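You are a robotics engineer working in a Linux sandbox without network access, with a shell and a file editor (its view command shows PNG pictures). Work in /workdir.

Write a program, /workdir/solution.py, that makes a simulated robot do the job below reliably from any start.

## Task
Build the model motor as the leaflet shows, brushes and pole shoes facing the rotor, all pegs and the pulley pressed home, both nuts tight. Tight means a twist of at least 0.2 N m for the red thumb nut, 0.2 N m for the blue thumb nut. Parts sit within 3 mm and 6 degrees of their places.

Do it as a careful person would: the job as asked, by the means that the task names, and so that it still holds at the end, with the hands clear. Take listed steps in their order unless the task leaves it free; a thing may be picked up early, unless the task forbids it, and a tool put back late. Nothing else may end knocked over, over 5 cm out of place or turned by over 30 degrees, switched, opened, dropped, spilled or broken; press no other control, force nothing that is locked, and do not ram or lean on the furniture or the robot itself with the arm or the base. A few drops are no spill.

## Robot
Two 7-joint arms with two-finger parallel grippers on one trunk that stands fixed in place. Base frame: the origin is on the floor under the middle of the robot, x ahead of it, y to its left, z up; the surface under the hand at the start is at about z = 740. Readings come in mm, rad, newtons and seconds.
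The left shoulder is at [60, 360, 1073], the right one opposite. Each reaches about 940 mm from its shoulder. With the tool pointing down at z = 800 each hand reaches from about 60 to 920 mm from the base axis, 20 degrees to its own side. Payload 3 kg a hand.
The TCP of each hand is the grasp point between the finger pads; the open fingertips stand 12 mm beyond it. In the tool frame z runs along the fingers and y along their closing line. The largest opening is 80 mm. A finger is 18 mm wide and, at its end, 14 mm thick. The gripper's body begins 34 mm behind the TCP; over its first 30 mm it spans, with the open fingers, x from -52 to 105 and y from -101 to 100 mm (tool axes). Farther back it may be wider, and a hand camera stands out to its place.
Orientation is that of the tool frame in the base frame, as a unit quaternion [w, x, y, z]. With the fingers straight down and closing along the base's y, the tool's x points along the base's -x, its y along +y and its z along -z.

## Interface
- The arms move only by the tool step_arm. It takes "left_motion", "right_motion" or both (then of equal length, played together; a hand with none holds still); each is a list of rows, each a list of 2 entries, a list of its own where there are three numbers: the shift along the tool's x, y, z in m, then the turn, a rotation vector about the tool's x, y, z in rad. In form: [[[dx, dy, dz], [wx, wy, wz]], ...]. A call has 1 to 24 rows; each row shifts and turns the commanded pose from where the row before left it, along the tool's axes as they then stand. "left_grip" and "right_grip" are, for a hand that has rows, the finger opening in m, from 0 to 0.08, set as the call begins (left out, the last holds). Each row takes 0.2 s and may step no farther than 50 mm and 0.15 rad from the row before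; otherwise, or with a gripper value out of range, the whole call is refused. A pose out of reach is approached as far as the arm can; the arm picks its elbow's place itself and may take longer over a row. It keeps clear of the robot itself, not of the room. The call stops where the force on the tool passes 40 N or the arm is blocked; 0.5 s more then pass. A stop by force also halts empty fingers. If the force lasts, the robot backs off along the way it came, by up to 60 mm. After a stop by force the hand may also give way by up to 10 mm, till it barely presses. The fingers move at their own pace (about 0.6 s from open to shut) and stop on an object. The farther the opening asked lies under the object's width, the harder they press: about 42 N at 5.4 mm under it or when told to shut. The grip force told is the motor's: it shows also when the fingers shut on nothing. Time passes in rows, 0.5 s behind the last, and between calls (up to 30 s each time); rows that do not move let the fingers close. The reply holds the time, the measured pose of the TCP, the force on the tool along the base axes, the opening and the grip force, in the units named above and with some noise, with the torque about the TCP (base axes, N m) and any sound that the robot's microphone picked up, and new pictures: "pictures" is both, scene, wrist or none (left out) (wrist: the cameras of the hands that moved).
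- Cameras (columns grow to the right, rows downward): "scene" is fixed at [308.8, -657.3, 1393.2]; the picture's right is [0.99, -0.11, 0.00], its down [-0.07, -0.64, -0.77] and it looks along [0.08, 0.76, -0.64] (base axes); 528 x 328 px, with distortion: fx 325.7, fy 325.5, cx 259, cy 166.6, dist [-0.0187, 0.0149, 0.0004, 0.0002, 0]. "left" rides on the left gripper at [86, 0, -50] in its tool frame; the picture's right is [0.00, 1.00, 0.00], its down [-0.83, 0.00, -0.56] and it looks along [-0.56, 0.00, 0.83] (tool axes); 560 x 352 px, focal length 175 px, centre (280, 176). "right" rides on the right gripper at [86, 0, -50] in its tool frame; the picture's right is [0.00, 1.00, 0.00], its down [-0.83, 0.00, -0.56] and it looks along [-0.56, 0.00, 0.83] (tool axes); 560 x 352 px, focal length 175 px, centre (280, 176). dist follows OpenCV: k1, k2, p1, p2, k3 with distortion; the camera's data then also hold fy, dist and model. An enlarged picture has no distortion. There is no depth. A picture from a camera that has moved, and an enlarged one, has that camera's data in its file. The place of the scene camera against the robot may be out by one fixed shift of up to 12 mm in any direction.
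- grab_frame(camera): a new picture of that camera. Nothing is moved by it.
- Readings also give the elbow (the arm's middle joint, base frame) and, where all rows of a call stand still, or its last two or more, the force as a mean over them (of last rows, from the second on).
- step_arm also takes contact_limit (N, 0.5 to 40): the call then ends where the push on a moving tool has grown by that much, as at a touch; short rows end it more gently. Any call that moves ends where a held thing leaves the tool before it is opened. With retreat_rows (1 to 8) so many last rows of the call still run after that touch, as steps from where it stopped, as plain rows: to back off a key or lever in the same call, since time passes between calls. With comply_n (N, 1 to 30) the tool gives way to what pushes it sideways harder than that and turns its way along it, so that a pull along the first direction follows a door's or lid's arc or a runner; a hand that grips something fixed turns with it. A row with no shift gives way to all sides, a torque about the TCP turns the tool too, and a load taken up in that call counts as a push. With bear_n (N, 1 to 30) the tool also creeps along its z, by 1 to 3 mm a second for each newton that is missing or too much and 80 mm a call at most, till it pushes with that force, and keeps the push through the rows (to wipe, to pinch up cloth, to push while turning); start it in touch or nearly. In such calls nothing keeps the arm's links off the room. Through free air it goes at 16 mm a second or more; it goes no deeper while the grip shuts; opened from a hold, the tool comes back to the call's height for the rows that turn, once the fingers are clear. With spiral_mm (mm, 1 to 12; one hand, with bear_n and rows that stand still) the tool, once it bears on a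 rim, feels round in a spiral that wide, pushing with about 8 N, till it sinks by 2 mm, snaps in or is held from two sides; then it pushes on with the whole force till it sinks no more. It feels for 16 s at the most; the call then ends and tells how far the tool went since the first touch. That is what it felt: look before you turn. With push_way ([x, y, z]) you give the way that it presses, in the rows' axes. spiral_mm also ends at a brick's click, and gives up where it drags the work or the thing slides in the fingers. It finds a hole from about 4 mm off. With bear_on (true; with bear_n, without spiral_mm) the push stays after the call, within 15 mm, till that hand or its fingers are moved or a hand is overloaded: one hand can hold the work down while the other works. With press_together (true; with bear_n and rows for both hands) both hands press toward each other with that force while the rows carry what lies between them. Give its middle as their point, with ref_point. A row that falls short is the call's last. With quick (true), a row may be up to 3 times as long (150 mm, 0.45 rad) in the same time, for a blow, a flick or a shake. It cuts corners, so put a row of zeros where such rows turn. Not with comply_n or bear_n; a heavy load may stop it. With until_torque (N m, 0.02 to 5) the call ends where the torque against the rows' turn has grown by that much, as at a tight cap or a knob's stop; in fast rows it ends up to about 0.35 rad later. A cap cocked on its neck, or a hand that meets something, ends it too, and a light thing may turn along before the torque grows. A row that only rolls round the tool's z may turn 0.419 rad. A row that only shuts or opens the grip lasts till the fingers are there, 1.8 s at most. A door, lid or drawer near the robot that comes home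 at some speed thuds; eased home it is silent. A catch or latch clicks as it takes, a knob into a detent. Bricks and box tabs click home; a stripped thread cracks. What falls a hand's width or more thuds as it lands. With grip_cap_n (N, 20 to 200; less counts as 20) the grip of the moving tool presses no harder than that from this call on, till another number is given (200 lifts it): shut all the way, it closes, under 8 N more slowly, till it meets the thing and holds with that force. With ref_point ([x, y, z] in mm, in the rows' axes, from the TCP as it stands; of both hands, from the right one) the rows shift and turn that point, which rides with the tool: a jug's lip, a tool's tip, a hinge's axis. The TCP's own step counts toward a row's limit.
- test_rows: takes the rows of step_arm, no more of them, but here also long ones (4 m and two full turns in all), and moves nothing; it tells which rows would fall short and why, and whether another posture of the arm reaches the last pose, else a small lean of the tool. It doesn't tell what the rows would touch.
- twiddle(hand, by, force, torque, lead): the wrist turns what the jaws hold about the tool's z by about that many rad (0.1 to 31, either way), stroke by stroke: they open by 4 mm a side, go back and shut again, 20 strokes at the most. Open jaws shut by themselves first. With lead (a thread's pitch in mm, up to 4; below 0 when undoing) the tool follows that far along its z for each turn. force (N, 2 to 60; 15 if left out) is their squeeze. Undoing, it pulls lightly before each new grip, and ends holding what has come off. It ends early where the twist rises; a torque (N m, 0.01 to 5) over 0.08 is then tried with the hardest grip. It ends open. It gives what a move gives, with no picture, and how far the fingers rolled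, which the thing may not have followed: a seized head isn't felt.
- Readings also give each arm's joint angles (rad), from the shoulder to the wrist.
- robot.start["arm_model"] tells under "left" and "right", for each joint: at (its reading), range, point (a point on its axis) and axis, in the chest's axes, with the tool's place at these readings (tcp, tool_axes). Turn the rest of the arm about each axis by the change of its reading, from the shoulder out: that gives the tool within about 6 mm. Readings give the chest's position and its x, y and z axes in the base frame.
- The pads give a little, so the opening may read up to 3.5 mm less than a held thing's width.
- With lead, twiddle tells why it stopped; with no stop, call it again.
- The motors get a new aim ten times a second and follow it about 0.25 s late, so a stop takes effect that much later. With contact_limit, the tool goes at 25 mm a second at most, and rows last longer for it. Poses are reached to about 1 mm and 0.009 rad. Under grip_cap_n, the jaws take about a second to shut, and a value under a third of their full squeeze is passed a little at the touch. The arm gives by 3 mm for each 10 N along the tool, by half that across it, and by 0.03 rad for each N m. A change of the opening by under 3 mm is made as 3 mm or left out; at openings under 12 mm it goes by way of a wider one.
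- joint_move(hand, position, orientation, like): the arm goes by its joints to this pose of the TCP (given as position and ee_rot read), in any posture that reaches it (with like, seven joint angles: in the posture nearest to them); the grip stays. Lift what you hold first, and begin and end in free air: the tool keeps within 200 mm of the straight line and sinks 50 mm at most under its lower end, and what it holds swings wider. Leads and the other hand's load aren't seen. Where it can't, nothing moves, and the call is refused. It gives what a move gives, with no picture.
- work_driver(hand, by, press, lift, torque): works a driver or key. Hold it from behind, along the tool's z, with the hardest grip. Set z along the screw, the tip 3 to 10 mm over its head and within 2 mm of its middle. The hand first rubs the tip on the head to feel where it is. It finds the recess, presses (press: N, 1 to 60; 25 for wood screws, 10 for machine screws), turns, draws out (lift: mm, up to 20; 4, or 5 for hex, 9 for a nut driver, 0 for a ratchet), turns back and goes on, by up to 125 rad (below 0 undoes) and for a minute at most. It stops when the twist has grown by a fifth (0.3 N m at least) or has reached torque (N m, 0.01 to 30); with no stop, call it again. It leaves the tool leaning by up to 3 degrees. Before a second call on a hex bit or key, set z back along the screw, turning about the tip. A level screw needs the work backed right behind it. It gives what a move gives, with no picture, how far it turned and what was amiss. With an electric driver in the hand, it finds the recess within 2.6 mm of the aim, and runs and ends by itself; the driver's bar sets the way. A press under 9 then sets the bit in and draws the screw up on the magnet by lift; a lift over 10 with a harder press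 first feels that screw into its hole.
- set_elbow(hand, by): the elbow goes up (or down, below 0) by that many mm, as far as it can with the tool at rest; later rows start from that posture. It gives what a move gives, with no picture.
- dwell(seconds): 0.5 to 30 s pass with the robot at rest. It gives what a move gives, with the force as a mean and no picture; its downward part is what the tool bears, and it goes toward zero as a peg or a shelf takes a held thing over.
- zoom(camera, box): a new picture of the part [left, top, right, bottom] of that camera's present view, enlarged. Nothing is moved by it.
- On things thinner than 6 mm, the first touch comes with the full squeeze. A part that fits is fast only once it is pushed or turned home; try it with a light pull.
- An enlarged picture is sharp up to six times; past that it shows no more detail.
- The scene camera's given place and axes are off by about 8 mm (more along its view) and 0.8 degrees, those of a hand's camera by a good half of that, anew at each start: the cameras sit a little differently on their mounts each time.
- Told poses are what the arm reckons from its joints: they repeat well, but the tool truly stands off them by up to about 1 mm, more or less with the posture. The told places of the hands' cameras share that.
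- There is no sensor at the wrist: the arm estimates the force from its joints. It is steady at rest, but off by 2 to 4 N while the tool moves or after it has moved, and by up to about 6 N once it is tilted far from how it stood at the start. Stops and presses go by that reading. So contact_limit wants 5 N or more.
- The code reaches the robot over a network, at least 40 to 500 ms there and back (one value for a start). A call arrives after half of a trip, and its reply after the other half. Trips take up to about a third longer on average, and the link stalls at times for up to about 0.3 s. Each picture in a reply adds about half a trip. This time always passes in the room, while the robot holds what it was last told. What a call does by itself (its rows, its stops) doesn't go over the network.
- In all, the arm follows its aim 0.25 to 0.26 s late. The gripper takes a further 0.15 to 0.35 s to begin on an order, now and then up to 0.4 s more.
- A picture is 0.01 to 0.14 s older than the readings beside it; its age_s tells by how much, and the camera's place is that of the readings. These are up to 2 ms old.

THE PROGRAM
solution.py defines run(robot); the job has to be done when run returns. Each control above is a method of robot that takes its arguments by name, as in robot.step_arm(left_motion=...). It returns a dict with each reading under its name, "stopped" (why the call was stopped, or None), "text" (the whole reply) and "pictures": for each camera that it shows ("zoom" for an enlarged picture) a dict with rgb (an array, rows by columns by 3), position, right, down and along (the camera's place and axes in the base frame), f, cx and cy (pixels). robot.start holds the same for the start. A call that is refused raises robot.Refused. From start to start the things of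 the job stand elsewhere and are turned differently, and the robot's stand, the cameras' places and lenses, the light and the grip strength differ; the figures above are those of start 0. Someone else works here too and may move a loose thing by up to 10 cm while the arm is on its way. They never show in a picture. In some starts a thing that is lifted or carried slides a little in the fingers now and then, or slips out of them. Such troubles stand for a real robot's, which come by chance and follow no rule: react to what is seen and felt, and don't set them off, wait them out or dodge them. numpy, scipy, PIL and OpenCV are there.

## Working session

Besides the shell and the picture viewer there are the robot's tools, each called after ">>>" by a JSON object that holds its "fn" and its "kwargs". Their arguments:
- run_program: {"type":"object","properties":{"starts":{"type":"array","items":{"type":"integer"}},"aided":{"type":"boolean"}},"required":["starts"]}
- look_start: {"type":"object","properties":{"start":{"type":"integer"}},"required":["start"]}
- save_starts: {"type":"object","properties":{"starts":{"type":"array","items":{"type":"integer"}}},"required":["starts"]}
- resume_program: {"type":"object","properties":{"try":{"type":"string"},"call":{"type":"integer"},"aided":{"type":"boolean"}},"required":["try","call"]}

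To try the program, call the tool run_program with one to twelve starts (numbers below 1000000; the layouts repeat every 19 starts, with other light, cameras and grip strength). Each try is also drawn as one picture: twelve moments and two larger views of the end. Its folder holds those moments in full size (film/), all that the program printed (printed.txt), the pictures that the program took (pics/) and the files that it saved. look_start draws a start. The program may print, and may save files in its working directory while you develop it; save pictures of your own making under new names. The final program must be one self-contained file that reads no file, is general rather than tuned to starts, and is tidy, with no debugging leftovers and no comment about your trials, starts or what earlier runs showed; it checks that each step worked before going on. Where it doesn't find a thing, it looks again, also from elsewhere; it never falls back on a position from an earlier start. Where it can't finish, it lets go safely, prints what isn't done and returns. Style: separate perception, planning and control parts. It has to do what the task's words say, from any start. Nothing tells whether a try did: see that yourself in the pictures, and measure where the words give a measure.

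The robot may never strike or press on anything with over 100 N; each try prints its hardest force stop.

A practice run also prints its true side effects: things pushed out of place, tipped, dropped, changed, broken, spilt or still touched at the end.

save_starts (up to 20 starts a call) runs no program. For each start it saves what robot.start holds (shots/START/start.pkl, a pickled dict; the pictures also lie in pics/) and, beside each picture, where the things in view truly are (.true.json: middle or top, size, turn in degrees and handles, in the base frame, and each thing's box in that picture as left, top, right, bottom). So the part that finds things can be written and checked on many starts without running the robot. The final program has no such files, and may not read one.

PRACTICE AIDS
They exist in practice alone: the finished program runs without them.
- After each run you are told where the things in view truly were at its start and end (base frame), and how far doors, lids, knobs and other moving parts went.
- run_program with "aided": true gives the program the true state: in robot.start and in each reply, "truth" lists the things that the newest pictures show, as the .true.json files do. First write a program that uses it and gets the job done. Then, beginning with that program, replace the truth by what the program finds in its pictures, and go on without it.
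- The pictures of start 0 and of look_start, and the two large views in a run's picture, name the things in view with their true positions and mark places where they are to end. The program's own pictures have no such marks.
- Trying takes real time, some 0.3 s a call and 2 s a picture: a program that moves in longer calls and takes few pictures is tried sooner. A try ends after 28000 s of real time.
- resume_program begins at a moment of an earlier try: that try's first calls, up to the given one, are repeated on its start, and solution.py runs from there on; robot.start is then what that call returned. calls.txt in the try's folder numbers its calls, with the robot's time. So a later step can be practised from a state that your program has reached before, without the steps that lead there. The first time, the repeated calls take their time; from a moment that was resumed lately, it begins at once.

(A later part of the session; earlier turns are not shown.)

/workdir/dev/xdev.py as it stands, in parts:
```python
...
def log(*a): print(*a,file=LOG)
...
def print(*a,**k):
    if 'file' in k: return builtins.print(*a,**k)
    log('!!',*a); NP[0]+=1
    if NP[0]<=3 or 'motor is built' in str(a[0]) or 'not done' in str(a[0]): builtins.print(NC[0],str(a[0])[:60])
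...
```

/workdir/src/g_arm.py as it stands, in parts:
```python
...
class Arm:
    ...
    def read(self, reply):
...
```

```bash
cd /workdir; grep "PROBE\|^H" runs/036_start42/log.txt
```

```text
H [ 449.5 -249.3  797.6]
PROBE 2 [-0.3  7.2 -0.2] [ 0.  17.7  0.4] [-2.4 -2.8 -0.7] 6.3 stopped in row 3 (right hand): it sank and bears again, or is held fro
PROBE 2 [0.1 8.1 1.1] [-0.9 18.2  0.1] [-0.6 -1.3  1.6] 4.1 stopped in row 3 (right hand): it sank and bears again, or is held fro
PROBE 2 [1.6 7.9 0.6] [ 0.2 19.   0. ] [ 0.7 -2.5 -0.7] 4.6 stopped in row 3 (right hand): it sank and bears again, or is held fro
PROBE 2 [1.5 8.5 0.9] [-0.2 20.1 -0.2] [ 0.9 -2.1  0.3] 4.2 stopped in row 3 (right hand): it sank and bears again, or is held fro
PROBE 2 [ 0.2 10.4 -0.1] [-0.3 21.1  0.1] [-0.4 -2.1 -0.4] 3.7 stopped in row 3 (right hand): it sank and bears again, or is held fro
PROBE 2 [ 0.8 11.5 -0.4] [-0.5 21.9  0. ] [ 0.1 -3.2 -0.8] 7.2 stopped in row 3 (right hand): it sank and bears again, or is held fro
PROBE 2 [-1.  11.7 -0.5] [ 0.3 22.8 -0.2] [-0.4 -3.4  1.1] 6.5 stopped in row 3 (right hand): it sank and bears again, or is held fro
PROBE 2 [ 0.8 12.5 -1.2] [ 0.6 23.5 -0.4] [ 1.2 -3.1  1.1] 5.9 stopped in row 3 (right hand): it sank and bears again, or is held fro
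PROBE 2 [-0.6 12.1  0.5] [-0.9 24.4 -0.2] [ 0.8 -3.3  0.8] 8.6 stopped in row 3 (right hand): it sank and bears again, or is held fro
PROBE 2 [ 0.5 12.8  0.3] [-1.  25.5  0. ] [ 0.7 -2.2 -0.2] 11.2 stopped in row 3 (right hand): it sank and bears again, or is held fro
PROBE 2 [ 0.5 12.  -1. ] [-1.5 26.8  0. ] [-1.2 -2.8 -0.2] 8.3 stopped in row 3 (right hand): it sank and bears again, or is held fro
PROBE 2 [ 2.8 12.2 -0.2] [-1.  27.7 -0.3] [ 0.3 -2.4  1.2] 5.9 stopped in row 3 (right hand): it sank and bears again, or is held fro
PROBE 2 [ 1.  12.4  0.3] [ 0.6 29.   0.2] [-0.1 -1.3 -0.2] 6.6 stopped in row 3 (right hand): it sank and bears again, or is held fro
PROBE 2 [ 0.5 12.5  0.7] [-1.2 29.1  0.2] [ 0.2 -1.9  0.3] 6.4 stopped in row 3 (right hand): it sank and bears again, or is held fro
PROBE 2 [-0.3 11.7 -0.9] [-0.1 30.2 -0.3] [-1.3 -4.   0.5] 6.3 stopped in row 3 (right hand): it sank and bears again, or is held fro
PROBE 2 [ 0.6 12.1  1.4] [-1.8 31.   0. ] [ 0.2 -3.   0.5] 8.9 stopped in row 3 (right hand): it sank and bears again, or is held fro
```

```bash
cd /workdir; cat > dev/t.py <<'EOF'
import re,glob,sys
for f in sorted(glob.glob('/workdir/runs/03[24]_*/log.txt')):
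    L=open(f).read().split('\n'); on=False; base=None
    for i,l in enumerate(L):
        if l.startswith('== '): on=' cap ' in l; name=l[5:15]
        if not on: continue
        if l.startswith('  placing'): pl=l
        if 'contact_limi=14' in l and 'spiral' in L[i+1]:
            print(f.split('/')[-2],name,pl[20:])
            for k in range(i-1,i+9):
                if L[k].startswith('  motor'): print(L[k]); continue
                m=re.match(r'\s+(\d+) \S+ step \w (.*?)\[\s*(\S+)\s+(\S+)\s+(\S+)\s*\] F (\[.*?\]) w \S+(.*)',re.sub(r'push_way=\[.*?\]','',L[k]))
                if not m or 'grip' in m.group(2): break
                print('    ',m.group(1),m.group(2)[:14].ljust(14),*m.groups()[2:5],m.group(6),m.group(7)[:30])
EOF
python3 dev/t.py
```

```text
032_start32 white cap  0s r w47.5 tcp[ 1. -0. 10.] tilt29 str0.0 at[ 450. -107.  813.]
  motor 369 True sup 0.68/441 [ 0.1  0.  -0.1][ 0. -0. -0.] [450.44 -49.65 762.02]
     370 contact_limi=1 450.5 -106.6 823.6 [ 0.7 -0.1 -0.7]  row 8: TOUCH
     371 bear_n=15  spi 450.2 -108.5 818.8 [ 0.2 -2.7  0.3]  row 3: it sank and bears agai
     372                450.6 -108.9 815.8 [-5.1 -2.7 24.9]  
     373                450.7 -109.1 813.3 [-8.1 -4.3 32.7]   heard: snap
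     374                450.7 -109.1 813.3 [ 1.3 -3.7 -0.2]  
032_start33 black cap  0s l w47.5 tcp[-2. -0. 11.] tilt29 str0.0 at[500. -24. 814.]
  motor 267 True sup 0.50/558 [-1.4  0.   0. ][-0.   0.1 -0. ] [501.04 -98.61 761.21]
     268 contact_limi=1 501.3 -22.3 821.9 [-0.9  0.2  3.4]  row 7: TOUCH
     269 bear_n=15  spi 499.5 -22.1 818.5 [-0.2 -0.5  1.7]  row 3: it sank and bears agai
     270                499.8 -22.1 817. [-5.6  2.4 25.4]  
     271                499.7 -22.2 816.2 [-8.8  4.1 32.3]  
     272                500. -22.2 814.5 [-8.9  4.4 38.7]  
     273                500.2 -22.1 814. [-1.   0.   1.8]  row 1: the force on the tool 
     274                500.2 -22.1 814. [ 0.5 -0.3  2. ]  
032_start36 white cap  0s r w47.5 tcp[-2. -0. 11.] tilt31 str0.0 at[ 501. -210.  814.]
  motor 360 True sup 0.69/437 [-0.   0.1 -0.1][-0.  0.  0.] [ 499.79 -149.55  762.29]
     361 contact_limi=1 500.6 -209.5 822.5 [ 0.3 -2.5 15.1]  
     362 bear_n=15  spi 500.5 -209.1 818.4 [0.9 0.6 1.6]  row 3: it sank and bears agai
     363                500.5 -209.3 815.5 [-5.8  1.2 21.9]  
     364                500.2 -209.1 814.1 [-8.4  0.6 30.3]   heard: snap
     365                500.2 -209.1 814.1 [-0.4  1.1  3.4]  
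032_start37 black cap  0s l w47.5 tcp[-1.  0. 11.] tilt30 str0.0 at[500. 126. 815.]
  motor 280 True sup 0.70/555 [0.1 0.1 0.1][ 0. -0. -0.] [499.74  50.04 762.13]
     281 contact_limi=1 500.4 126.1 822.8 [-4.7  2.1 12.4]  
     282 bear_n=15  spi 498.1 126.5 819.6 [0.9 1.4 0.2]  row 3: it sank and bears agai
     283                498.8 126.3 817.5 [-6.8  0.9 26.2]  
     284                499. 126.4 816.4 [-6.5  0.4 33.8]  
     285                499.5 126.3 815.4 [-3.4  0.1  0.6]  row 3: the force on the tool 
     286                499.8 126.5 815.1 [-1.2 -2.3 -0.8]  row 5: the force on the tool 
     287                500.3 126.8 814.4 [-2.9  0.6  1.6]  row 4: the force on the tool 
     288                499.4 127. 814.6 [ 2.2  0.6 -0.8]  
032_start37 white cap  0s r w47.5 tcp[-2.  0. 11.] tilt30 str0.0 at[500. -10. 814.]
  motor 337 True sup 0.71/441 [0.1 0.1 0.1][-0. -0. -0.] [500.27  50.48 762.1 ]
     338 contact_limi=1 500.4 -9.8 821.1 [-2.8  0.7 10.7]  
     339 bear_n=15  spi 499.8 -10.4 819.2 [0.1 0.9 1.4]  row 3: it sank and bears agai
     340                499.8 -10.1 816.6 [-5.4 -1.4 25.1]  
     341                500. -10.2 814.3 [-4.6  0.2 29.2]   heard: snap
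     342                500. -10.1 814.3 [1.1 1.1 4.2]  
032_start39 black cap  0s r w47.5 tcp[ 1. -0. 10.] tilt29 str1.6 at[499. 123. 814.]
  motor 294 True sup 0.72/557 [ 0.   0.  -0.1][-0. -0.  0.] [499.69  50.49 762.17]
     295 contact_limi=1 500. 124.7 821. [-0.1  0.2 10.2]  
     296 bear_n=15  spi 499.3 124.4 818.9 [ 1.1 -0.7  0.4]  row 3: it sank and bears agai
     297                499.4 125. 818.3 [-5.  -6.9 24.6]  
     298                499.6 125.2 815.2 [-5.4 -8.2 29.3]  
     299                499.8 125.8 813.6 [-6.  -9.3 34.2]   heard: snap
     300                499.6 125. 813.7 [-0.3  0.9  1.6]  
034_start43 black cap  0s l w47.5 tcp[-1.  0. 10.] tilt29 str0.0 at[549. 125. 813.]
  motor 276 True sup 0.76/560 [ 0.   0.1 -0.1][ 0. -0. -0.] [549.11  49.73 761.71]
     277 contact_limi=1 548.7 124.5 822.7 [1.3 2.1 0.7]  row 8: TOUCH
     278 bear_n=15  spi 549.4 125.5 817.6 [ 0.6  0.7 -0.2]  row 3: it sank and bears agai
     279                549.6 125.6 814.4 [-6.1  2.7 20.2]  
     280                549.7 125.6 812.9 [-8.2  3.4 27.9]   heard: snap
     281                549.7 125.6 812.9 [0.1 1.7 1.9]  
034_start45 white cap  0s l w47.5 tcp[-1. -0. 10.] tilt28 str0.9 at[ 450. -109.  813.]
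  motor 356 True sup 0.67/446 [0. 0. 0.][0. 0. 0.] [450.29 -49.41 761.52]
     357 contact_limi=1 450.9 -107.6 822.7 [ 1.5 -1.   1. ]  row 8: TOUCH
     358 bear_n=15  spi 450. -107.3 820. [ 0.8  1.7 -1.1]  row 3: it sank and bears agai
     359 contact_limi=9 450.1 -108.7 826.4 [ 1.8  1.1 -2.2]  
     360                449.9 -108.5 856.8 [ 3.  -0.5 -1.9]  
034_start45 white cap  0s l w47.5 tcp[-1. -0. 10.] tilt28 str0.9 at[ 450. -108.  813.]
  motor 368 True sup 0.62/428 [ 0.  -0.1  0. ][-0. -0. -0.] [450.34 -49.42 761.59]
     369 contact_limi=1 450.3 -108.5 820. [ 2.8 -2.2  1.4]  row 8: TOUCH
     370 bear_n=15  spi 449. -108.8 819.2 [ 2.6 -0.6  0.9]  row 3: it sank and bears agai
     371                449.5 -110.2 817.9 [-1.   5.4 29.1]  
     372                449.5 -111.2 815.5 [-0.9  5.6 31.3]  
     373                449.8 -111.1 812.3 [-0.5  2.9 32.1]   heard: snap
     374                449.7 -110.2 812.4 [ 4.9 -5.  -1.6]  
034_start46 black cap  0s l w47.5 tcp[-2.  0. 10.] tilt28 str0.0 at[451. -24. 813.]
  motor 331 True sup 0.73/535 [ 0.1  0.1 -0.2][-0. -0. -0.] [ 449.23 -100.54  761.31]
     332 contact_limi=1 449.9 -24.8 820.7 [-4.6  0.9 12.7]  
     333 bear_n=15  spi 449.1 -24.4 816.8 [ 0.4 -1.3  0. ]  row 3: it sank and bears agai
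     334                449.4 -24.2 813.1 [-4.4  1.  20.4]   heard: snap
     335                449.4 -24.2 812.6 [-0.2 -1.7  1.1]  
034_start53 white cap  0s r w47.5 tcp[-0. -0. 10.] tilt28 str0.0 at[ 450. -208.  814.]
  motor 363 True sup 0.70/429 [ 0.  -0.   0.1][-0. -0.  0.] [ 449.6  -150.3   761.26]
     364 contact_limi=1 450.4 -208.4 822.2 [ 0.5 -1.4 -2.7]  row 8: TOUCH
     365 bear_n=15  spi 449.6 -210.8 816.7 [ 0.8 -1.  -1.3]  row 3: it sank and bears agai
     366                449.7 -210.9 812.9 [-4.4 -2.1 18.9]   heard: snap
     367                449.8 -210.9 812.7 [-0.3 -2.9  0.6]  
```

```bash
cd /workdir; cat > dev/t.py <<'EOF'
import re,glob,sys,numpy as np
best=[];M=[]
for f in sorted(glob.glob('/workdir/runs/0[23]*/log.txt')):
    L=[l for l in open(f) if l.startswith('  mount')]
    if len(L)%6: continue
    for k in range(0,len(L),6):
        l=max(L[k:k+6],key=lambda l:float(l.split()[1])); s=sorted(float(x.split()[1]) for x in L[k:k+6])
        best.append((s[-1],f.split('/')[-2])); M.append([float(x) for x in re.findall(r'-?\d+\.\d*',l)[1:7]])
print(sorted(best)[:12]); M=np.array(M); print(len(M),M.std(0),np.abs(M).max(0))
P={}
for f in sorted(glob.glob('/workdir/runs/03[24]*/log.txt')):
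    for l in open(f):
        if l.startswith('== '): name=l.split()[-3]
        if l.startswith('  seat'): P.setdefault(name,[]).append(l.split()[2][6:])
for n,v in P.items(): 
    x=sorted(float(a) for a in v if a!='None'); print(n,len(v),'None',v.count('None'),x[:3],x[-6:],np.round(np.median(x),2))
EOF
python3 dev/t.py; grep -h "twist\|twid" runs/034_*/log.txt | cut -c1-60,100-260 | grep "twist" | awk '{printf "%s ", ($1=="twist"?$2:"|")}'; echo; cat src/h_mover.py
```

```text
[(0.38, '034_start48'), (0.83, '031_start20'), (0.83, '034_start45'), (0.85, '031_start28'), (0.86, '034_start46'), (0.87, '032_start32'), (0.87, '032_start32'), (0.88, '031_start20'), (0.88, '031_start26'), (0.88, '032_start33'), (0.89, '027_start13'), (0.89, '031_start30')]
72 [2.99202644 2.81217454 5.41156098 0.27585096 0.30310889 0.27335013] [ 8.4  7.5 14.2  0.6  1.   0.7]
post 38 None 0 [-0.61, -0.58, -0.57] [0.51, 0.51, 0.53, 0.54, 0.56, 0.89] 0.01
rotor 19 None 0 [-0.29, -0.28, -0.21] [0.45, 0.45, 0.47, 0.7, 0.7, 0.85] 0.28
cap 36 None 0 [-0.42, -0.4, -0.3] [0.27, 0.3, 0.43, 0.83, 1.04, 1.06] 0.13
pulley 19 None 1 [-1.84, -1.67, -1.66] [-0.45, -0.45, -0.42, -0.2, 0.01, 0.16] -0.61
holder 37 None 0 [-0.99, -0.93, -0.87] [0.85, 0.88, 1.02, 1.05, 1.49, 6.12] -0.13
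shoe 37 None 1 [-1.07, -0.96, -0.94] [0.76, 0.86, 1.0, 1.02, 1.18, 1.45] 0.1
coil 34 None 0 [-0.91, -0.81, -0.74] [0.64, 0.66, 0.68, 0.78, 0.84, 1.0] 0.25
bridge 16 None 0 [-1.08, -1.04, -0.92] [-0.47, -0.36, -0.36, -0.07, 0.08, 0.55] -0.5
nut 35 None 2 [-1.46, -1.05, -0.7] [0.64, 0.77, 0.81, 0.87, 1.06, 1.14] 0.31
-0.05 -0.03 | 0.06 | 0.27 -0.04 -0.01 | 0.54 0.02 -0.0 | 0.29 0.04 0.03 0.31 0.0 -0.02 | 0.53 0.07 -0.02 0.44 0.02 0.01 | 0.34 0.04 -0.01 | 0.44 -0.04 -0.03 | 0.38 0.0 0.08 | 0.36 -0.0 -0.04 | 0.33 0.1 -0.03 | 0.4 0.03 -0.03 | 0.43 -0.02 0.0 | 0.36 0.0 0.09 0.07 0.11 0.31 | 0.54 0.11 0.03 | 0.43 0.01 0.0 | 0.31 0.0 -0.04 | 0.43 


# ======================================================================================
# Control: moving both arms about the table
# ======================================================================================

DOWN = turn("y", 180)
SIGN = {"left": 1, "right": -1}
SHORT_LEG = 0.35


class Mover:
    """Takes either arm from place to place, over the things on the table and past the other arm."""

    def __init__(self, robot, scene):
        self.scene = scene
        left, right = Arm(robot, "left"), Arm(robot, "right")
        left.other, right.other = right, left
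        self.arms = {"left": left, "right": right}
        self.planner = Planner(scene, {side: arm.kinematics for side, arm in self.arms.items()})

    def surroundings(self, arm):
        """Points on all that the arm's hand and its load must keep off."""
        things = self.scene.things(arm.load and arm.load.part)
        other_hand = carry(arm.other.tool, hand_shape(round(arm.other.width)).cloud)
        return np.vstack([other_hand] + [thing.cloud[::3] for thing in things])

    def route(self, arm, target, joints=None, headroom=0):
        """The planner's way to a pose, or None. joints is a posture near the one wanted."""
        goal = arm.kinematics.solve(target, joints) if joints is not None else None
        if goal is None:
            goal = arm.kinematics.posture(target)
        if goal is None:
            return None
        load = (arm.load.part, arm.load.grasp) if arm.load else ()
        return self.planner.way(arm.side, arm.joints, target, goal, self.planner.boxes(arm.width, *load),
                                self.surroundings(arm), headroom)

    def follow(self, arm, legs, insist):
        """Goes through the postures by the joints; False if the arm has taken up others on the way.

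        A leg that the arm declines is cut in two. With insist, a short one is then made as a wary straight move.
        """
        while legs:
            tool = arm.kinematics.forward(legs[0])[0]
            try:
                self.expect_free(arm, arm.swing(tool, legs[0]))
            except Refusal:
                if np.abs(legs[0] - arm.joints).max() > SHORT_LEG:
                    legs = [(arm.joints + legs[0]) / 2, *legs]
                    continue
                if not insist:
                    raise
                self.expect_free(arm, arm.glide(tool, stride=10, contact_limit=12))
            if len(legs) > 1 and np.abs(legs[0] - arm.joints).max() > SHORT_LEG:
                return False
            legs = legs[1:]
        return True

    def get_over(self, arm, target, joints, headroom, insist):
        """Brings the tool to a place over a pose. As the arm picks its elbow's place, every rise calls for a new plan."""
        for _ in range(7):
            way = self.route(arm, target, joints, headroom)
            if way is None:
                break
            rise, legs = way
            if rise:
                self.expect_free(arm, arm.glide(shift(z=rise) @ arm.aim, stride=25))
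            elif self.follow(arm, legs, insist):
                return
        raise Refusal("no way")

    def travel(self, arm, target, joints=None, opening=None):
        """Brings the tool to a pose: up, across and down; higher up if the arm declines."""
        for headroom, insist in ((0, False), (50, False), (0, True)):
            with contextlib.suppress(Refusal):
                self.get_over(arm, target, joints, headroom, insist)
                if opening is not None or gap(arm.aim, target)[0] > 1:
                    self.expect_free(arm, arm.glide(target, stride=20, opening=opening))
                return
        self.planner.shun(arm.side, target)
        raise Refusal(f"the {arm.side} arm has no free way")

    def visit(self, arm, targets):
        """Goes to the first of the poses that lies in free air and can be reached. False if there is none."""
        for target in targets:
            if self.planner.in_free_air(target, self.planner.boxes(arm.width), self.surroundings(arm)) \
                    and self.route(arm, target):
                with contextlib.suppress(Refusal):
                    self.travel(arm, target)
                    return True
        return False

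    @staticmethod
    def expect_free(arm, reply):
        if reply["stopped"]:
            arm.settle()
            raise Trouble(f"the {arm.side} arm was stopped on its way")

    def park(self, arm):
        """Takes an arm to its own side, out of the other's way."""
        if SIGN[arm.side] * arm.tool[1, 3] > 600 and not arm.load and arm.tool[2, 3] > TABLE + 220:
            return
        if arm.load:
            self.travel(arm, pose((450, SIGN[arm.side] * 380, TABLE + 150), arm.tool[:3, :3]), arm.joints)
        else:
            self.travel(arm, shift(450, SIGN[arm.side] * 640, TABLE + 270) @ DOWN)

    def take_turn(self, side):
        """The arm of that side, with the other one parked."""
        self.park(self.arms[side].other)
        return self.arms[side]

    def free_arm(self, point):
        """The arm that is to look at a point: an empty one, and of those the nearer."""
        return self.take_turn(min(self.arms, key=lambda side: (bool(self.arms[side].load), -SIGN[side] * point[1])))
```

```bash
cd /workdir; cat src/f_planner.py
```

```text
BODY_MARGIN = 4.0
LIMB_RADIUS = 70.0
TRUNK_RADIUS = 120.0
JAW_PLAY = 8.0
LEAST_ROOM = 0.8


@functools.lru_cache(maxsize=None)
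def hand_boxes(opening):
    """Middles and half sizes of the hand's boxes; the six of the fingers come first."""
    ranges = np.vstack([finger_boxes(opening), np.add(HAND_BODY, (-BODY_MARGIN, BODY_MARGIN) * 3)]).reshape(-1, 3, 2)
    return ranges.mean(axis=2), np.diff(ranges, axis=2)[..., 0] / 2


def room_for(boxes, tool, points, enough=8.0):
    """The least distance from boxes in the tool's frame to the points, up to enough."""
    middles, halves = boxes
    local = (points - tool[:3, 3]) @ tool[:3, :3]
    local = local[local[:, 2] < (middles + halves)[:, 2].max() + enough]
    local = local[np.all(np.abs(local[:, :2]) < (np.abs(middles) + halves)[:, :2].max(axis=0) + enough, axis=1)]
    outside = np.maximum(np.abs(local[:, None] - middles) - halves, 0)
    return np.sqrt(np.einsum("nbd,nbd->nb", outside, outside).min(initial=enough ** 2))


def room_along(boxes, tools, points):
    room = np.inf
    for tool in tools:
        room = min(room, room_for(boxes, tool, points))
        if room < LEAST_ROOM:
            break
    return room


def lowest_points(boxes, tool):
    middles, halves = boxes
    return tool[2, 3] + middles @ tool[2, :3] - halves @ np.abs(tool[2, :3])


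def clears_table(tool, opening):
    heights = lowest_points(hand_boxes(opening), tool) - TABLE
    return heights[:6].min() > 0 and heights[6:].min() > 12


def hands_apart(one, others):
    """How far apart at least the two hands are, for one grasp and several others on the same part."""
    (middles, halves), relative = hand_boxes(one.opening), inverse(one.tool) @ np.array([g.tool for g in others])
    other_middles, other_halves = np.array([hand_boxes(g.opening) for g in others]).transpose(1, 0, 2, 3)
    rotations = relative[:, :3, :3]
    offsets = (other_middles @ rotations.transpose(0, 2, 1) + relative[:, None, :3, 3])[:, None] - middles[:, None]
    along_one = np.abs(offsets) - halves[:, None] - (other_halves @ np.abs(rotations).transpose(0, 2, 1))[:, None]
    along_other = np.abs(offsets @ rotations[:, None]) - other_halves[:, None] - (halves @ np.abs(rotations))[:, :, None]
    return np.maximum(along_one, along_other).max(axis=3).min(axis=(1, 2))


def tilt_of(tool):
    return np.degrees(np.arccos(np.clip(-tool[2, 2], -1, 1)))


def cramp(room):
    """The cost of having little room."""
    return 3.0 * max(1 - room / 6, 0) ** 2


@dataclass(eq=False)
class Grasp:
    """The tool's pose in a part's frame. Grasps of one family differ only by a twin of the part."""
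    tool: np.ndarray
    width: float
    contact: np.ndarray
    cost: float = 0.0
    family: int = -1

    @property
    def opening(self):
        return round(self.width + JAW_PLAY)

    def moved(self, before=np.eye(4), back=0.0):
        return Grasp(before @ self.tool @ shift(z=-back), self.width, carry(before, self.contact), self.cost, self.family)


def kind_of(grasp, frame):
    """Searches are spread over these kinds of grasps, so that no one kind uses up their patience."""
    return grasp.width, round(tilt_of(frame @ grasp.tool) / 15)


@functools.lru_cache(maxsize=None)
def grasps_of(part):
    """One grasp of each family: the pads lie well on the part, and the rest of the hand keeps off it."""
    pad = np.array([(x, 0, z) for x in (-7, -3.5, 0, 3.5, 7) for z in (-5, -0.5, 4, 7.2, 10.5)])
    shape, grasps = part.shape, []
    for point, axis, width in part.pinches:
        square = frame_from(point, axis, X if abs(axis[2]) > 0.9 else Z)
        for degrees, back in itertools.product(range(0, 360, 15), (0, 3.5, 7, 10.5)):
            tool = square @ turn("y", degrees) @ shift(z=-back)
            touching = np.all([shape.depth(carry(tool, pad + side * (width / 2 - 1.8) * Y)) < 0 for side in (-1, 1)], axis=0)
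            if touching.sum() < 4 or pad[touching, 2].min() > 5:
                continue
            contact = pad[touching].mean(axis=0)
            cost = 2 * max(1 - touching.sum() / 16, 0) + np.linalg.norm(contact - (0, 0, 3)) / 10
            for flipped in (tool, tool @ turn("z", 180)):
                if room_along(hand_boxes(width + 3), (flipped, flipped @ shift(z=-15)), shape.cloud[::2]) > LEAST_ROOM:
                    grasps.append(Grasp(flipped, width, carry(tool, contact), cost, len(grasps)))
    return grasps


class Scene:
    """Where everything is believed to be. A thing whose place is not known has no frame."""

    def __init__(self):
        self.base = Thing("base", base_shape(), [(Z, 0)], [np.eye(4)])
        self.holders = [Thing("parts holder", holder_shape(), [(Z, 0)], HALF_TURN) for _ in range(2)]
        self.parts = motor_parts()
        self.fixtures = []
        self.motor_shapes = {}

    def things(self, *without):
        things = [self.base, *self.holders, *self.fixtures, *self.parts]
        return [thing for thing in things if thing.frame is not None and thing not in without]

    def bodies(self, *without):
        return [thing.body for thing in self.things(*without)]

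    def cloud(self, near, reach, without):
        """Points on the things that come within reach of a place."""
        points = np.vstack([np.empty((0, 3))] + [thing.cloud for thing in self.things(without)
                                                 if np.linalg.norm(thing.middle - near) < reach + thing.shape.radius])
        return points[(points[:, 2] > TABLE + 1) & (np.linalg.norm(points - near, axis=1) < reach)]

    def loose(self, *without):
        return [part for part in self.parts if not part.mounted and part.frame is not None and part not in without]

    def mounted(self):
        return [part for part in self.parts if part.mounted]

    def seat_of(self, part):
        return self.base.frame @ part.seat

    def motor(self):
        """The base with what is on it so far, as one thing; the edges of parts with play do not count."""
        parts = tuple(self.mounted())
        if parts not in self.motor_shapes:
            self.motor_shapes[parts] = joined([(self.base.shape, np.eye(4), True)]
                                              + [(part.shape, part.seat, part.sits_firmly) for part in parts])
        return Thing("motor", self.motor_shapes[parts], self.base.rests, self.base.twins, self.base.frame)

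    def standing_out(self, part):
        """How far a part that has entered its seat still stands out of it; None if it is elsewhere."""
        for twin in part.twins if part.frame is not None else ():
            off = inverse(self.seat_of(part)) @ part.frame @ twin
            out = -off[:3, 3] @ part.way
            if -3 < out < part.travel + 2 and gap(off, pose(-out * part.way))[0] < 3.5 and gap(off, np.eye(4))[1] < 13:
                return out
        return None

    @contextlib.contextmanager
    def supposing(self, frames):
        """Puts things at other places (or nowhere) for the while."""
        before = {thing: thing.frame for thing in frames}
        try:
            for thing, frame in frames.items():
                thing.frame = frame
            yield
        finally:
            for thing, frame in before.items():
                thing.frame = frame

    def forget_motor(self):
        for thing in [self.base, *self.mounted()]:
            thing.forget()

    def move_base(self, frame):
        self.base.frame = frame
        for part in self.mounted():
            part.frame = self.seat_of(part)


@dataclass
class Stop:
    """A grasp of one arm on a part at one place."""
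    side: str
    grasp: Grasp
    frame: np.ndarray
    joints: np.ndarray
    cost: float

    @property
    def tool(self):
        return self.frame @ self.grasp.tool


def cheapest(candidates, complete, patience=25):
    """The best completion of (cost so far, ...) candidates; complete gives (added cost, result) or None."""
    best_cost, best = np.inf, None
    for count, (cost, *rest) in enumerate(sorted(candidates, key=first)):
        if cost > best_cost - 0.1 or count > (patience if best is not None else 8 * patience):
            break
        done = complete(*rest)
        if done is not None and cost + done[0] < best_cost:
            best_cost, best = cost + done[0], done[1]
    return best_cost, best


class Planner:
    """Chooses grasps, handovers, free spots and safe ways for the arms."""

    HANDOVER_COST = 4.0

    def __init__(self, scene, kinematics):
        self.scene, self.kinematics = scene, kinematics
        self.postures = {}
        self.ground = np.empty((0, 2))
        self.shunned = []

    @staticmethod
    def other(side):
        return "left" if side == "right" else "right"

    def limb_is_clear(self, side, joints):
        limb = self.kinematics[side].limb(joints)
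        rooms = [limb[:, 2].min() - TABLE - 60, np.linalg.norm(limb[:, :2], axis=1).min() - TRUNK_RADIUS]
        rooms += [thing.shape.depth(carry(inverse(thing.frame), limb)).min()
                  for thing in self.scene.fixtures if thing.corners[:, 2].max() > TABLE + 60]
        return min(rooms) > LIMB_RADIUS

    def posture(self, side, tool):
        """(strain, joints) of a sound posture that also lets the hand draw back and up, or None."""
        key = side, *np.round(tool[:3, 3] / 2), *np.round(tool[:3, :3].ravel(), 2)
        if key not in self.postures:
            kinematics, self.postures[key] = self.kinematics[side], None
            aways = tool @ shift(z=-85), shift(z=75) @ tool
            joints = kinematics.posture(tool) if all(map(kinematics.may_reach, (tool, *aways))) else None
            if joints is not None and self.limb_is_clear(side, joints):
                drawn = [kinematics.solve(away, joints) for away in aways]
                if all(posture is not None for posture in drawn):
                    self.postures[key] = max(kinematics.strain(joints), 0.7 * max(map(kinematics.strain, drawn))), joints
        return self.postures[key]

    def shun(self, side, tool):
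        """Notes a pose at which an arm had no success, so that further plans rather take others."""
        self.shunned.append((side, tool))

    def stop(self, side, grasp, frame):
        tool = frame @ grasp.tool
        posture = self.posture(side, tool)
        if posture is None or posture[0] > 6:
            return None
        failures = sum(by == side and np.all(np.less(gap(tool, place), (100, 20))) for by, place in self.shunned)
        return Stop(side, grasp, frame, posture[1], posture[0] + 4 * failures)

    def pick_options(self, part, skews=(0,)):
        """(cost, grasp, frame) for the ways of taking a part from where it lies.

        With a skew (degrees) the jaws come at it askance, and turn it to that frame as they shut.
        """
        options, centre = [], part.shape.skin_points.mean(axis=0)
        for twin, grasp, skew in itertools.product(part.twins, grasps_of(part), skews):
            grasp, frame = grasp.moved(twin), part.frame
            if skew:
                frame = frame @ grasp.tool @ turn("x", skew) @ inverse(grasp.tool)
            tool = frame @ grasp.tool
            if tilt_of(tool) < 46 and clears_table(tool, grasp.opening):
                lever = np.linalg.norm(frame[:2, :3] @ (grasp.contact - centre))
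                options.append((grasp.cost + (tilt_of(tool) / 25) ** 2 + lever / 20 + abs(skew) / 4, grasp, frame))
        cloud = self.scene.cloud(part.middle, 250, part)
        roomy, counts = [], collections.Counter()
        for cost, grasp, frame in sorted(options, key=first):
            if counts[kind_of(grasp, frame)] < 70:
                room = room_along(hand_boxes(grasp.opening), [frame @ grasp.tool @ shift(z=-back)
                                                              for back in (0, 14, 35, 60, 85)], cloud)
                if room > LEAST_ROOM:
                    roomy.append((cost + cramp(room), grasp, frame))
                    counts[kind_of(grasp, frame)] += 1
        return roomy

    def bracing(self):
        """The Stop at which a hand holds the far post against the push on the pulley."""
        post = self.scene.parts[0]
        side = "left" if self.scene.base.frame[1, 0] < 0 else "right"
        grasp = Grasp(frame_from((0, 0, 41), Y, -Z), 48, np.array([0.0, 0.0, 37.0]))
        return self.stop(side, grasp, self.scene.seat_of(post))

    def may_place(self, part, side):
        return not part.goes_on_sideways or side != self.bracing().side

    def around_seat(self, part):
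        """Points on what the hand must keep off while it brings a part home."""
        cloud = self.scene.cloud(self.scene.seat_of(part)[:3, 3], 250, part)
        if part.goes_on_sideways:
            cloud = np.vstack([cloud, carry(self.bracing().tool, hand_shape(56).cloud)])
        return cloud

    def placing_cost(self, part, grasp, seat, cloud, limit=36):
        """What it costs to bring a part home with this grasp, or None if the hand does not fit."""
        tool = seat @ grasp.tool
        if tilt_of(tool) > (limit / 4 if part.fit == "screwed" else limit) or not clears_table(tool, grasp.opening):
            return None
        on_the_way = (tool, pose(-part.travel * seat[:3, :3] @ part.way) @ tool, tool @ shift(z=-15))
        room = room_along(hand_boxes(grasp.opening), on_the_way, cloud)
        if room < LEAST_ROOM:
            return None
        lever = np.linalg.norm(np.cross(grasp.contact - part.shape.skin_points.mean(axis=0), part.way))
        eye = carry(inverse(self.scene.base.frame) @ tool, NOMINAL_MOUNT[:3, 3])
        unseen = part.seat[2, 3] == 0 and eye[1] * np.sign(part.seat[1, 3]) < 0
        return 1.5 * grasp.cost + (tilt_of(tool) / 18) ** 2 + lever / 10 + cramp(room) + 2 * unseen

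    def place_options(self, part):
        """(cost, grasp, seat) for the ways of bringing a part home."""
        seat, cloud = self.scene.seat_of(part), self.around_seat(part)
        options = [(self.placing_cost(part, grasp.moved(twin), seat, cloud), grasp.moved(twin), seat)
                   for twin, grasp in itertools.product(part.twins, grasps_of(part))
                   if (seat @ twin @ grasp.tool)[2, 2] < -0.8]
        return [option for option in options if option[0] is not None]

    def placing(self, part, side, grasp):
        """The best Stop at which an arm brings the part home as it holds it, or None."""
        if not self.may_place(part, side):
            return None
        seat, cloud = self.scene.seat_of(part), self.around_seat(part)
        costs = [(self.placing_cost(part, grasp.moved(twin), seat, cloud, 48), twin) for twin in part.twins]

        def complete(twin):
            stop = self.stop(side, grasp, seat @ twin)
            return stop and (stop.cost, stop)

        return cheapest([pair for pair in costs if pair[0] is not None], complete)[1]

    def meeting(self, part, side, giving, taking):
        """Stops of the giving and the taking arm at which they can both hold the part, or None."""
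        grasps = {side: giving, self.other(side): taking}
< truncated lines 332-371 >
...cost, stop))
                    kept[grasp.width] += 1
                    families.update([grasp.family] if stop.cost < 0.5 else [])
                else:
                    failed[kind_of(grasp, frame)] += 1
        return stops

    def homes(self, part, side, places, each):
        return self.within_reach(side, places, each) if self.may_place(part, side) else []

    def regripping(self, part):
        """The Stop at which to take hold of a part again that stands on its seat, or None."""
        places = [(cost, grasp, part.frame) for cost, grasp, _ in self.place_options(part)]
        return min((pair for side in self.kinematics for pair in self.homes(part, side, places, 6)),
                   key=first, default=(0, None))[1]

    @staticmethod
    def takeovers(part, giving, places):
        """(cost, grasp) for second hands that fit beside the first and can bring the part to one of the places."""
        options = [(cost, stop.grasp.moved(twin)) for cost, stop in places for twin in part.twins]
        options = [(cost, grasp) for cost, grasp in options if grasp.tool[:3, 2] @ giving.tool[:3, 2] < 0.6][:600]
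        rooms = np.full(len(options), 9.0)
        for one, other in ((0, 0), (0, 18), (0, 45), (18, 0), (45, 0)):
            live = np.flatnonzero(rooms > 1.5)
            if len(live):
                rooms[live] = np.minimum(rooms[live], hands_apart(
                    giving.moved(back=one), [options[k][1].moved(back=other) for k in live]))
        return sorted(((cost + cramp(room), grasp) for (cost, grasp), room in zip(options, rooms) if room > 1.5), key=first)

    def handover(self, part, side, giving):
        """The giving and the taking Stop for passing a held part to a hand that can bring it home, or None."""
        places = self.homes(part, self.other(side), self.place_options(part), 60)
        return cheapest(self.takeovers(part, giving, places), functools.partial(self.meeting, part, side, giving), 8)[1]

    def picking(self, part):
        """The Stop at which to take a part so that it can be brought home, or None."""
        picks, places = self.pick_options(part), self.place_options(part)
        if not picks or not places:
            return None
        families = collections.defaultdict(list)
        for option in sorted(places, key=first):
            families[option[1].family].append(option)

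        def directly(side, grasp):
            stop, options = self.stop(side, grasp, part.frame), families[grasp.family]
            lasts = self.homes(part, side, options, 6) if stop else []
            return (stop.cost + min(lasts, key=first)[0] - options[0][0], stop) if lasts else None

        def by_handover(stop, taking):
            cost, stops = self.meeting(part, stop.side, stop.grasp, taking)
            return stops and (cost, stop)

        sides = self.sides_for(part.middle)
        best = cheapest([(cost + families[grasp.family][0][0] + bias, side, grasp) for cost, grasp, _ in picks
                         if grasp.family in families for bias, side in sides], directly)
        if best[0] > min(picks, key=first)[0] + min(places, key=first)[0] + self.HANDOVER_COST:
            pairs = []
            for bias, side in sides:
                lasts = self.homes(part, self.other(side), places, 60)
                pairs += [(cost + more + bias + self.HANDOVER_COST, stop, taking)
                          for cost, stop in self.within_reach(side, picks, 30)
                          for more, taking in self.takeovers(part, stop.grasp, lasts)[:4]]
            best = min(best, cheapest(pairs, by_handover), key=first)
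        return best[1]

    def blocker(self, part, at_seat=True):
        """A loose part that lies on this one or, with at_seat, where it has to go; or None."""
        seat = self.scene.seat_of(part)
        above = [(shift(z=rise) @ part.frame, -1.5) for rise in (5, 12, 25)]
        on_the_way = [(pose(-out * seat[:3, :3] @ part.way) @ seat, 2.0) for out in (0, part.travel + 5) if at_seat]
        for other, (frame, margin) in itertools.product(self.scene.loose(part), above + on_the_way):
            if np.linalg.norm(other.middle - carry(frame, part.shape.middle)) < part.shape.radius + other.shape.radius \
                    and part.shape.depth(carry(inverse(frame), other.cloud)).min() < margin:
                return other
        return None

    def hindrance(self, part, plan):
        """A loose part nearby without which, or else without which and its fellows, plan(part) succeeds; or None."""
        def distance(other):
            return min(np.linalg.norm(other.middle - place) for place in (part.middle, self.scene.seat_of(part)[:3, 3]))

        def succeeds_without(others):
            with self.scene.supposing(dict.fromkeys(others)):
                return plan(part) is not None

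        near = [other for other in sorted(self.scene.loose(part), key=distance) if distance(other) < 125][:4]
        if not near or not succeeds_without(near):
            return None
        for other in near[:0:-1] + near[:1]:
            rest = [kept for kept in near if kept is not other]
            near = rest if rest and succeeds_without(rest) else near
        return near[0]

    def lifting(self, part, skews=(0,)):
        """The Stop at which to take a part just to lay it elsewhere, or None."""
        picks = self.pick_options(part, skews)
        return min(((bias + cost, stop) for bias, side in self.sides_for(part.middle)
                    for cost, stop in self.within_reach(side, picks, 8)), key=first, default=(0, None))[1]

    def gets_shut_in(self, part):
        """Whether no hand will get at a part once the parts before it stand on the base."""
        place = self.scene.parts.index(part)
        frames = {other: self.scene.seat_of(other) if k < place else None for k, other in enumerate(self.scene.parts)}
        with self.scene.supposing({**frames, part: part.frame}):
            return self.lifting(part) is None

    def on_known_ground(self, points):
        """Which points lie amid the places where things have been seen to lie."""
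        seen = [thing.middle[:2] for thing in self.scene.things(*self.scene.fixtures)]
        self.ground = np.unique(np.vstack([self.ground, np.round(seen)]), axis=0)
        border = ConvexHull(self.ground).equations
        return (points[..., :2] @ border[:, :2].T + border[:, 2]).max(axis=-1) < 6

    def dragging(self, part):
        """(Stop, last tool pose) for sliding a part under the fingertips to where it can be taken, or None."""
        start, outline = part.frame, part.cloud
        centre = carry(start, part.shape.skin_points.mean(axis=0))
        top = outline[np.linalg.norm(outline[:, :2] - centre[:2], axis=1) < 14, 2].max()
        cloud = self.scene.cloud(centre, 380, part)
        beside = KDTree(cloud[cloud[:, 2] > outline[:, 2].min() + 1])
        least = min(beside.query(outline[::3])[0].min() - 1, 4)
        span = part.span if abs(start[2, 2]) > 0.99 else 0.0
        presses = [frame_from((*centre[:2], top + 12), turn("z", yaw)[:3, :3] @ (start[:3, 1] if span else X), -Z) @ shift(x)
                   for x in (0, -3, 3) for yaw in range(0, 360, 180 if span else 15)]
        presses.sort(key=lambda tool: -room_for(hand_boxes(round(span)), tool, cloud, 5))

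        def change(share, length, way, yaw):
            return pose(centre + share * length * turn("z", way)[:3, 0]) @ turn("z", share * yaw) @ pose(-centre)

        def complete(*move):
            path = [change(share, *move) for share in np.linspace(0, 1, 3 + int(move[0] + abs(move[2])) // 10)]
            if not self.on_known_ground(carry(path[-1], centre)) or any(
                    beside.query(carry(step, outline[::3]), distance_upper_bound=5)[0].min() < least for step in path):
                return None
            for share in (0.7, 1):
                with self.scene.supposing({part: change(share, *move) @ start}):
                    if self.lifting(part) is None:
                        return None
            for tool, (_, side) in itertools.product(presses[:24], sorted(self.sides_for(centre))):
                if room_along(hand_boxes(round(span)), [step @ tool for step in [shift(z=40), *path]], cloud) > 2:
                    stop = self.stop(side, Grasp(inverse(start) @ tool, span, np.zeros(3)), start)
                    if stop and self.kinematics[side].solve(path[-1] @ tool, stop.joints) is not None:
                        return 0.0, (stop, path[-1] @ tool)
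            return None

        moves = itertools.product((0, 20, 35, 55, 80, 110, 150), range(0, 360, 30), (0, 45, -45, 80, -80) if span else (0,))
        return cheapest([(length / 30 + abs(yaw) / 60, length, way, yaw) for length, way, yaw in moves
                         if length or (yaw and not way)], complete, 60)[1]

    def free_spots(self, part):
        """(cost, point) of spots with room for a part: on the holders, or on the table amid the job's things."""
        things = self.scene.things(part)
        spots = np.mgrid[250:760:15, -560:560:15, TABLE:TABLE + 1].reshape(3, -1).T
        levels = [spots[self.on_known_ground(spots - 20 * X)]]
        tops = [(x, y, HOLDER_HEIGHT) for x in (-12, 0, 12) for y in (-25, 0, 25)]
        levels += [carry(holder.frame, tops) for holder in self.scene.holders if holder.frame is not None]
        cloud, found = np.vstack([thing.cloud[::3] for thing in things]), []
        tall = KDTree(np.vstack([cloud[cloud[:, 2] > TABLE + 65, :2], (0, 0)]))
        for spots in levels:
            room = KDTree(cloud[cloud[:, 2] > spots[0, 2] + 1.5, :2]).query(spots[:, :2])[0] - min(part.shape.radius, 55)
            away = np.linalg.norm(spots - part.middle, axis=1)
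            costs = np.maximum(35 - room, 0) / 8 + away / 200 + 2 * (away < 70)
            costs += np.abs(spots[:, 0] - 480) / 150 + np.maximum(np.abs(spots[:, 1]) - 330, 0) / 100
            costs += np.maximum(140 - tall.query(spots[:, :2])[0], 0) / 15
            found += [(costs[k], spots[k]) for k in np.argsort(costs) if room[k] > 5][:4]
        return found

    def laying(self, part, side, grasp):
        """The Stop at which an arm lays a held part on a free spot, best on a face that it rests on; or None."""
        attitudes = [upright(up) @ twin for up in part.shape.stable_ups or [Z] for twin in part.twins]
        attitudes = [(0, attitude) for attitude in sorted(attitudes, key=lambda turned: tilt_of(turned @ grasp.tool))[:2]]
        spots, candidates = self.free_spots(part), []
        for worry, attitude in attitudes + [(12, pose(rotation=part.frame[:3, :3]))]:
            middle, foot = carry(attitude, part.shape.middle), carry(attitude, part.shape.corners)[:, 2].min()
            hand = lowest_points(hand_boxes(grasp.opening), attitude @ grasp.tool).min() - 0.5
            resting = shift(-middle[0], -middle[1], -min(foot, hand)) @ attitude
            worry += (tilt_of(resting @ grasp.tool) / 25) ** 2 + max(foot - hand, 0)
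            candidates += [(cost + worry, pose(spot) @ turn("z", yaw) @ resting)
                           for cost, spot in spots for yaw in range(0, 360, 45)]
        finished = [carry(self.scene.seat_of(other), other.shape.cloud[::3]) for other in self.scene.parts]

        def complete(frame):
            tool = frame @ grasp.tool
            cloud = np.vstack([self.scene.cloud(tool[:3, 3], 250, part), *finished])
            cloud = cloud[cloud[:, 2] > carry(frame, part.shape.corners)[:, 2].min() + 1.5]
            room = room_along(self.boxes(grasp.opening, part, grasp), (tool, shift(z=25) @ tool), cloud)
            stop = self.stop(side, grasp, frame) if room > 4 else None
            return stop and (stop.cost, stop)

        return cheapest(candidates, complete, 40)[1]

    @staticmethod
    def sides_for(point):
        """(cost, side) of the arms that may work at a point."""
        return [(max(-sign * point[1], 0) / 150, side) for side, sign in (("left", 1), ("right", -1))
                if sign * point[1] > -470]

    @staticmethod
    def boxes(opening, part=None, grasp=None):
        """The hand's boxes, with one more for a part that it holds."""
        middles, halves = hand_boxes(round(opening))
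        if part is None:
            return middles, halves
        corners = carry(inverse(grasp.tool), part.shape.corners)
        low, high = corners.min(axis=0), corners.max(axis=0)
        return np.vstack([middles, (low + high) / 2]), np.vstack([halves, (high - low) / 2])

    @staticmethod
    def in_free_air(tool, boxes, cloud, margin=18.0):
        return lowest_points(boxes, tool).min() > TABLE + 45 and room_for(boxes, tool, cloud, margin) >= margin

    def legs(self, side, start, end, is_free, depth):
        """Postures that lead from one posture to another, bent up and outwards at most depth times over; or None."""
        kinematics = self.kinematics[side]
        if all(map(is_free, np.linspace(start, end, 14)[1:-1])):
            return kinematics.legs(start, end)
        first_tool, tool, last_tool = (kinematics.forward(joints)[0] for joints in np.linspace(start, end, 3))
        tool[2, 3] = max(tool[2, 3], (first_tool[2, 3] + last_tool[2, 3]) / 2)
        for outwards, rise in ((0, 20), (0, 60), (60, 30), (0, 110), (120, 60), (0, 180)) if depth else ():
            middle = kinematics.solve(pose(outwards * unit(tool[:3, 3] * (1, 1, 0)) + rise * UP) @ tool, (start + end) / 2)
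            if middle is not None and is_free(middle, 15):
                there = self.legs(side, start, middle, is_free, depth - 1)
                onwards = there and self.legs(side, middle, end, is_free, depth - 1)
                return onwards and there + onwards
        return None

    def way(self, side, joints, target, goal, boxes, cloud, headroom):
        """How far to rise before a move by the joints, and its postures up to one over the target; or None."""
        kinematics = self.kinematics[side]
        here = kinematics.forward(joints)[0]

        @functools.lru_cache(maxsize=None)
        def raised(at_end, rise):
            tool = shift(z=rise) @ (target if at_end else here)
            return kinematics.solve(tool, goal if at_end else joints) if self.in_free_air(tool, boxes, cloud) else None

        def is_free(posture, spare=0):
            tool = shift(z=-8 - headroom - spare) @ kinematics.forward(posture)[0]
            return self.in_free_air(tool, boxes, cloud) and self.limb_is_clear(side, posture)

        choices = itertools.product((0, 30, 65, 110, 170, 250), (0, 30, 65, 110, 170, 250), (0, 3))
        for before, after, depth in sorted(choices, key=lambda choice: choice[0] + choice[1] + max(choice) + 60 * choice[2]):
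            start, end = raised(False, before), raised(True, after)
            if start is not None and end is not None and (legs := self.legs(side, start, end, is_free, depth)):
                return before, legs
        return None
```

```bash
cd /workdir; cat dev/off.py | head -30; sed -n 55,95p runs/034_start48/calls.txt | awk '{printf "%s:%s ",$1,$4}'; grep -n "cap" -A40 runs/03[24]*/log.txt | grep "seat" | grep -E "proud=(0.83|1.04|1.06)" | cut -c1-170
```

```text
from common import *
S=load('z');globals().update(S)
def desc(st): return st and f"{st.side[0]} w{st.grasp.width} tcp{np.round(st.grasp.tool[:3,3],0)} tilt{tilt_of(st.tool):.0f} str{st.cost:.1f}"
def world(path):
    st=pickle.load(open(f'/workdir/runs/{path}.pkl','rb')); s0=st['start']
    chest=pose(s0['chest position'],np.array(s0['chest axes']).T)
    K={h:Kinematics(s0['arm_model'][h],chest) for h in('left','right')}
    sc=Scene()
    for t,f in zip([sc.base,*sc.holders,*sc.parts],st['frames']): t.frame=f
    for p,m in zip(sc.parts,st['mounted']): p.mounted=m
    sc.fixtures=[Thing(n,S[n.replace(' ','_')+'_shape'](),[],[],f) for n,f in st['fix']]
    return sc,Planner(sc,K)
def plan(sc,out='/workdir/tmp/a.png',box=None,k=1.2,extra=()):
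    b=sc.base.middle; x0,x1,y0,y1=box or (230,900,b[1]-450,b[1]+450)
    im=np.full((int((x1-x0)*k),int((y1-y0)*k),3),255,np.uint8)
    C=dict(red=(220,0,0),orange=(255,140,0),yellow=(220,200,0),green=(0,150,0),blue=(0,60,255),black=(0,0,0),white=(230,230,230),metal=(140,150,160),grey=(180,180,190),iron=(90,90,90),brass=(200,160,40),copper=(170,80,30),wood=(220,190,140),hand=(255,0,255))
    sol=[(carry(F,s.corners),s.colour) for sh,F in sc.bodies() for s in sh.solids]
    px=lambda P:cv2.convexHull(np.int32(np.c_[(y1-P[:,1])*k,(x1-P[:,0])*k]))
    for P,c in sorted(sol,key=lambda e:e[0][:,2].max() if e[0][:,2].max()<950 else 0): cv2.fillPoly(im,[px(P)],C[c]); cv2.polylines(im,[px(P)],True,(60,60,60))
    for sh,F in extra:
        for s in sh.solids: cv2.polylines(im,[px(carry(F,s.corners))],True,(255,0,255))
    Image.fromarray(im).save(out)
55:zoom 56:zoom 57:zoom 58:zoom 59:joint_move 60:joint_move 61:joint_move 62:dwell 63:zoom 64:joint_move 65:dwell 66:zoom 67:joint_move 68:dwell 69:zoom 70:joint_move 71:dwell 72:zoom 73:joint_move 74:dwell 75:zoom 76:joint_move 77:joint_move 78:joint_move 79:dwell 80:zoom 81:joint_move 82:dwell 83:zoom 84:joint_move 85:dwell 86:zoom 87:joint_move 88:dwell 89:zoom 90:joint_move 91:dwell 92:zoom 93:joint_move 94:joint_move 95:dwell runs/032_start33/log.txt-241-  seat 278 proud=1.06 sup 0.76 base [ 0.4 -0.1 -0.1][-0.  -0.1  0. ] felt [-0.4 -0.4  0.9]
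runs/032_start37/log.txt-249-  seat 292 proud=1.04 sup 0.56 base [0.3 0.  0.1][0.1 0.1 0. ] felt [-1.4 -0.   0.2]
runs/034_start45/log.txt-326-  seat 379 proud=0.83 sup 0.70 0.66 base [ 0.5 -0.3  0.1][ 0.1 -0.  -0.1] felt [ 2.1 -0.8  0.1]
```

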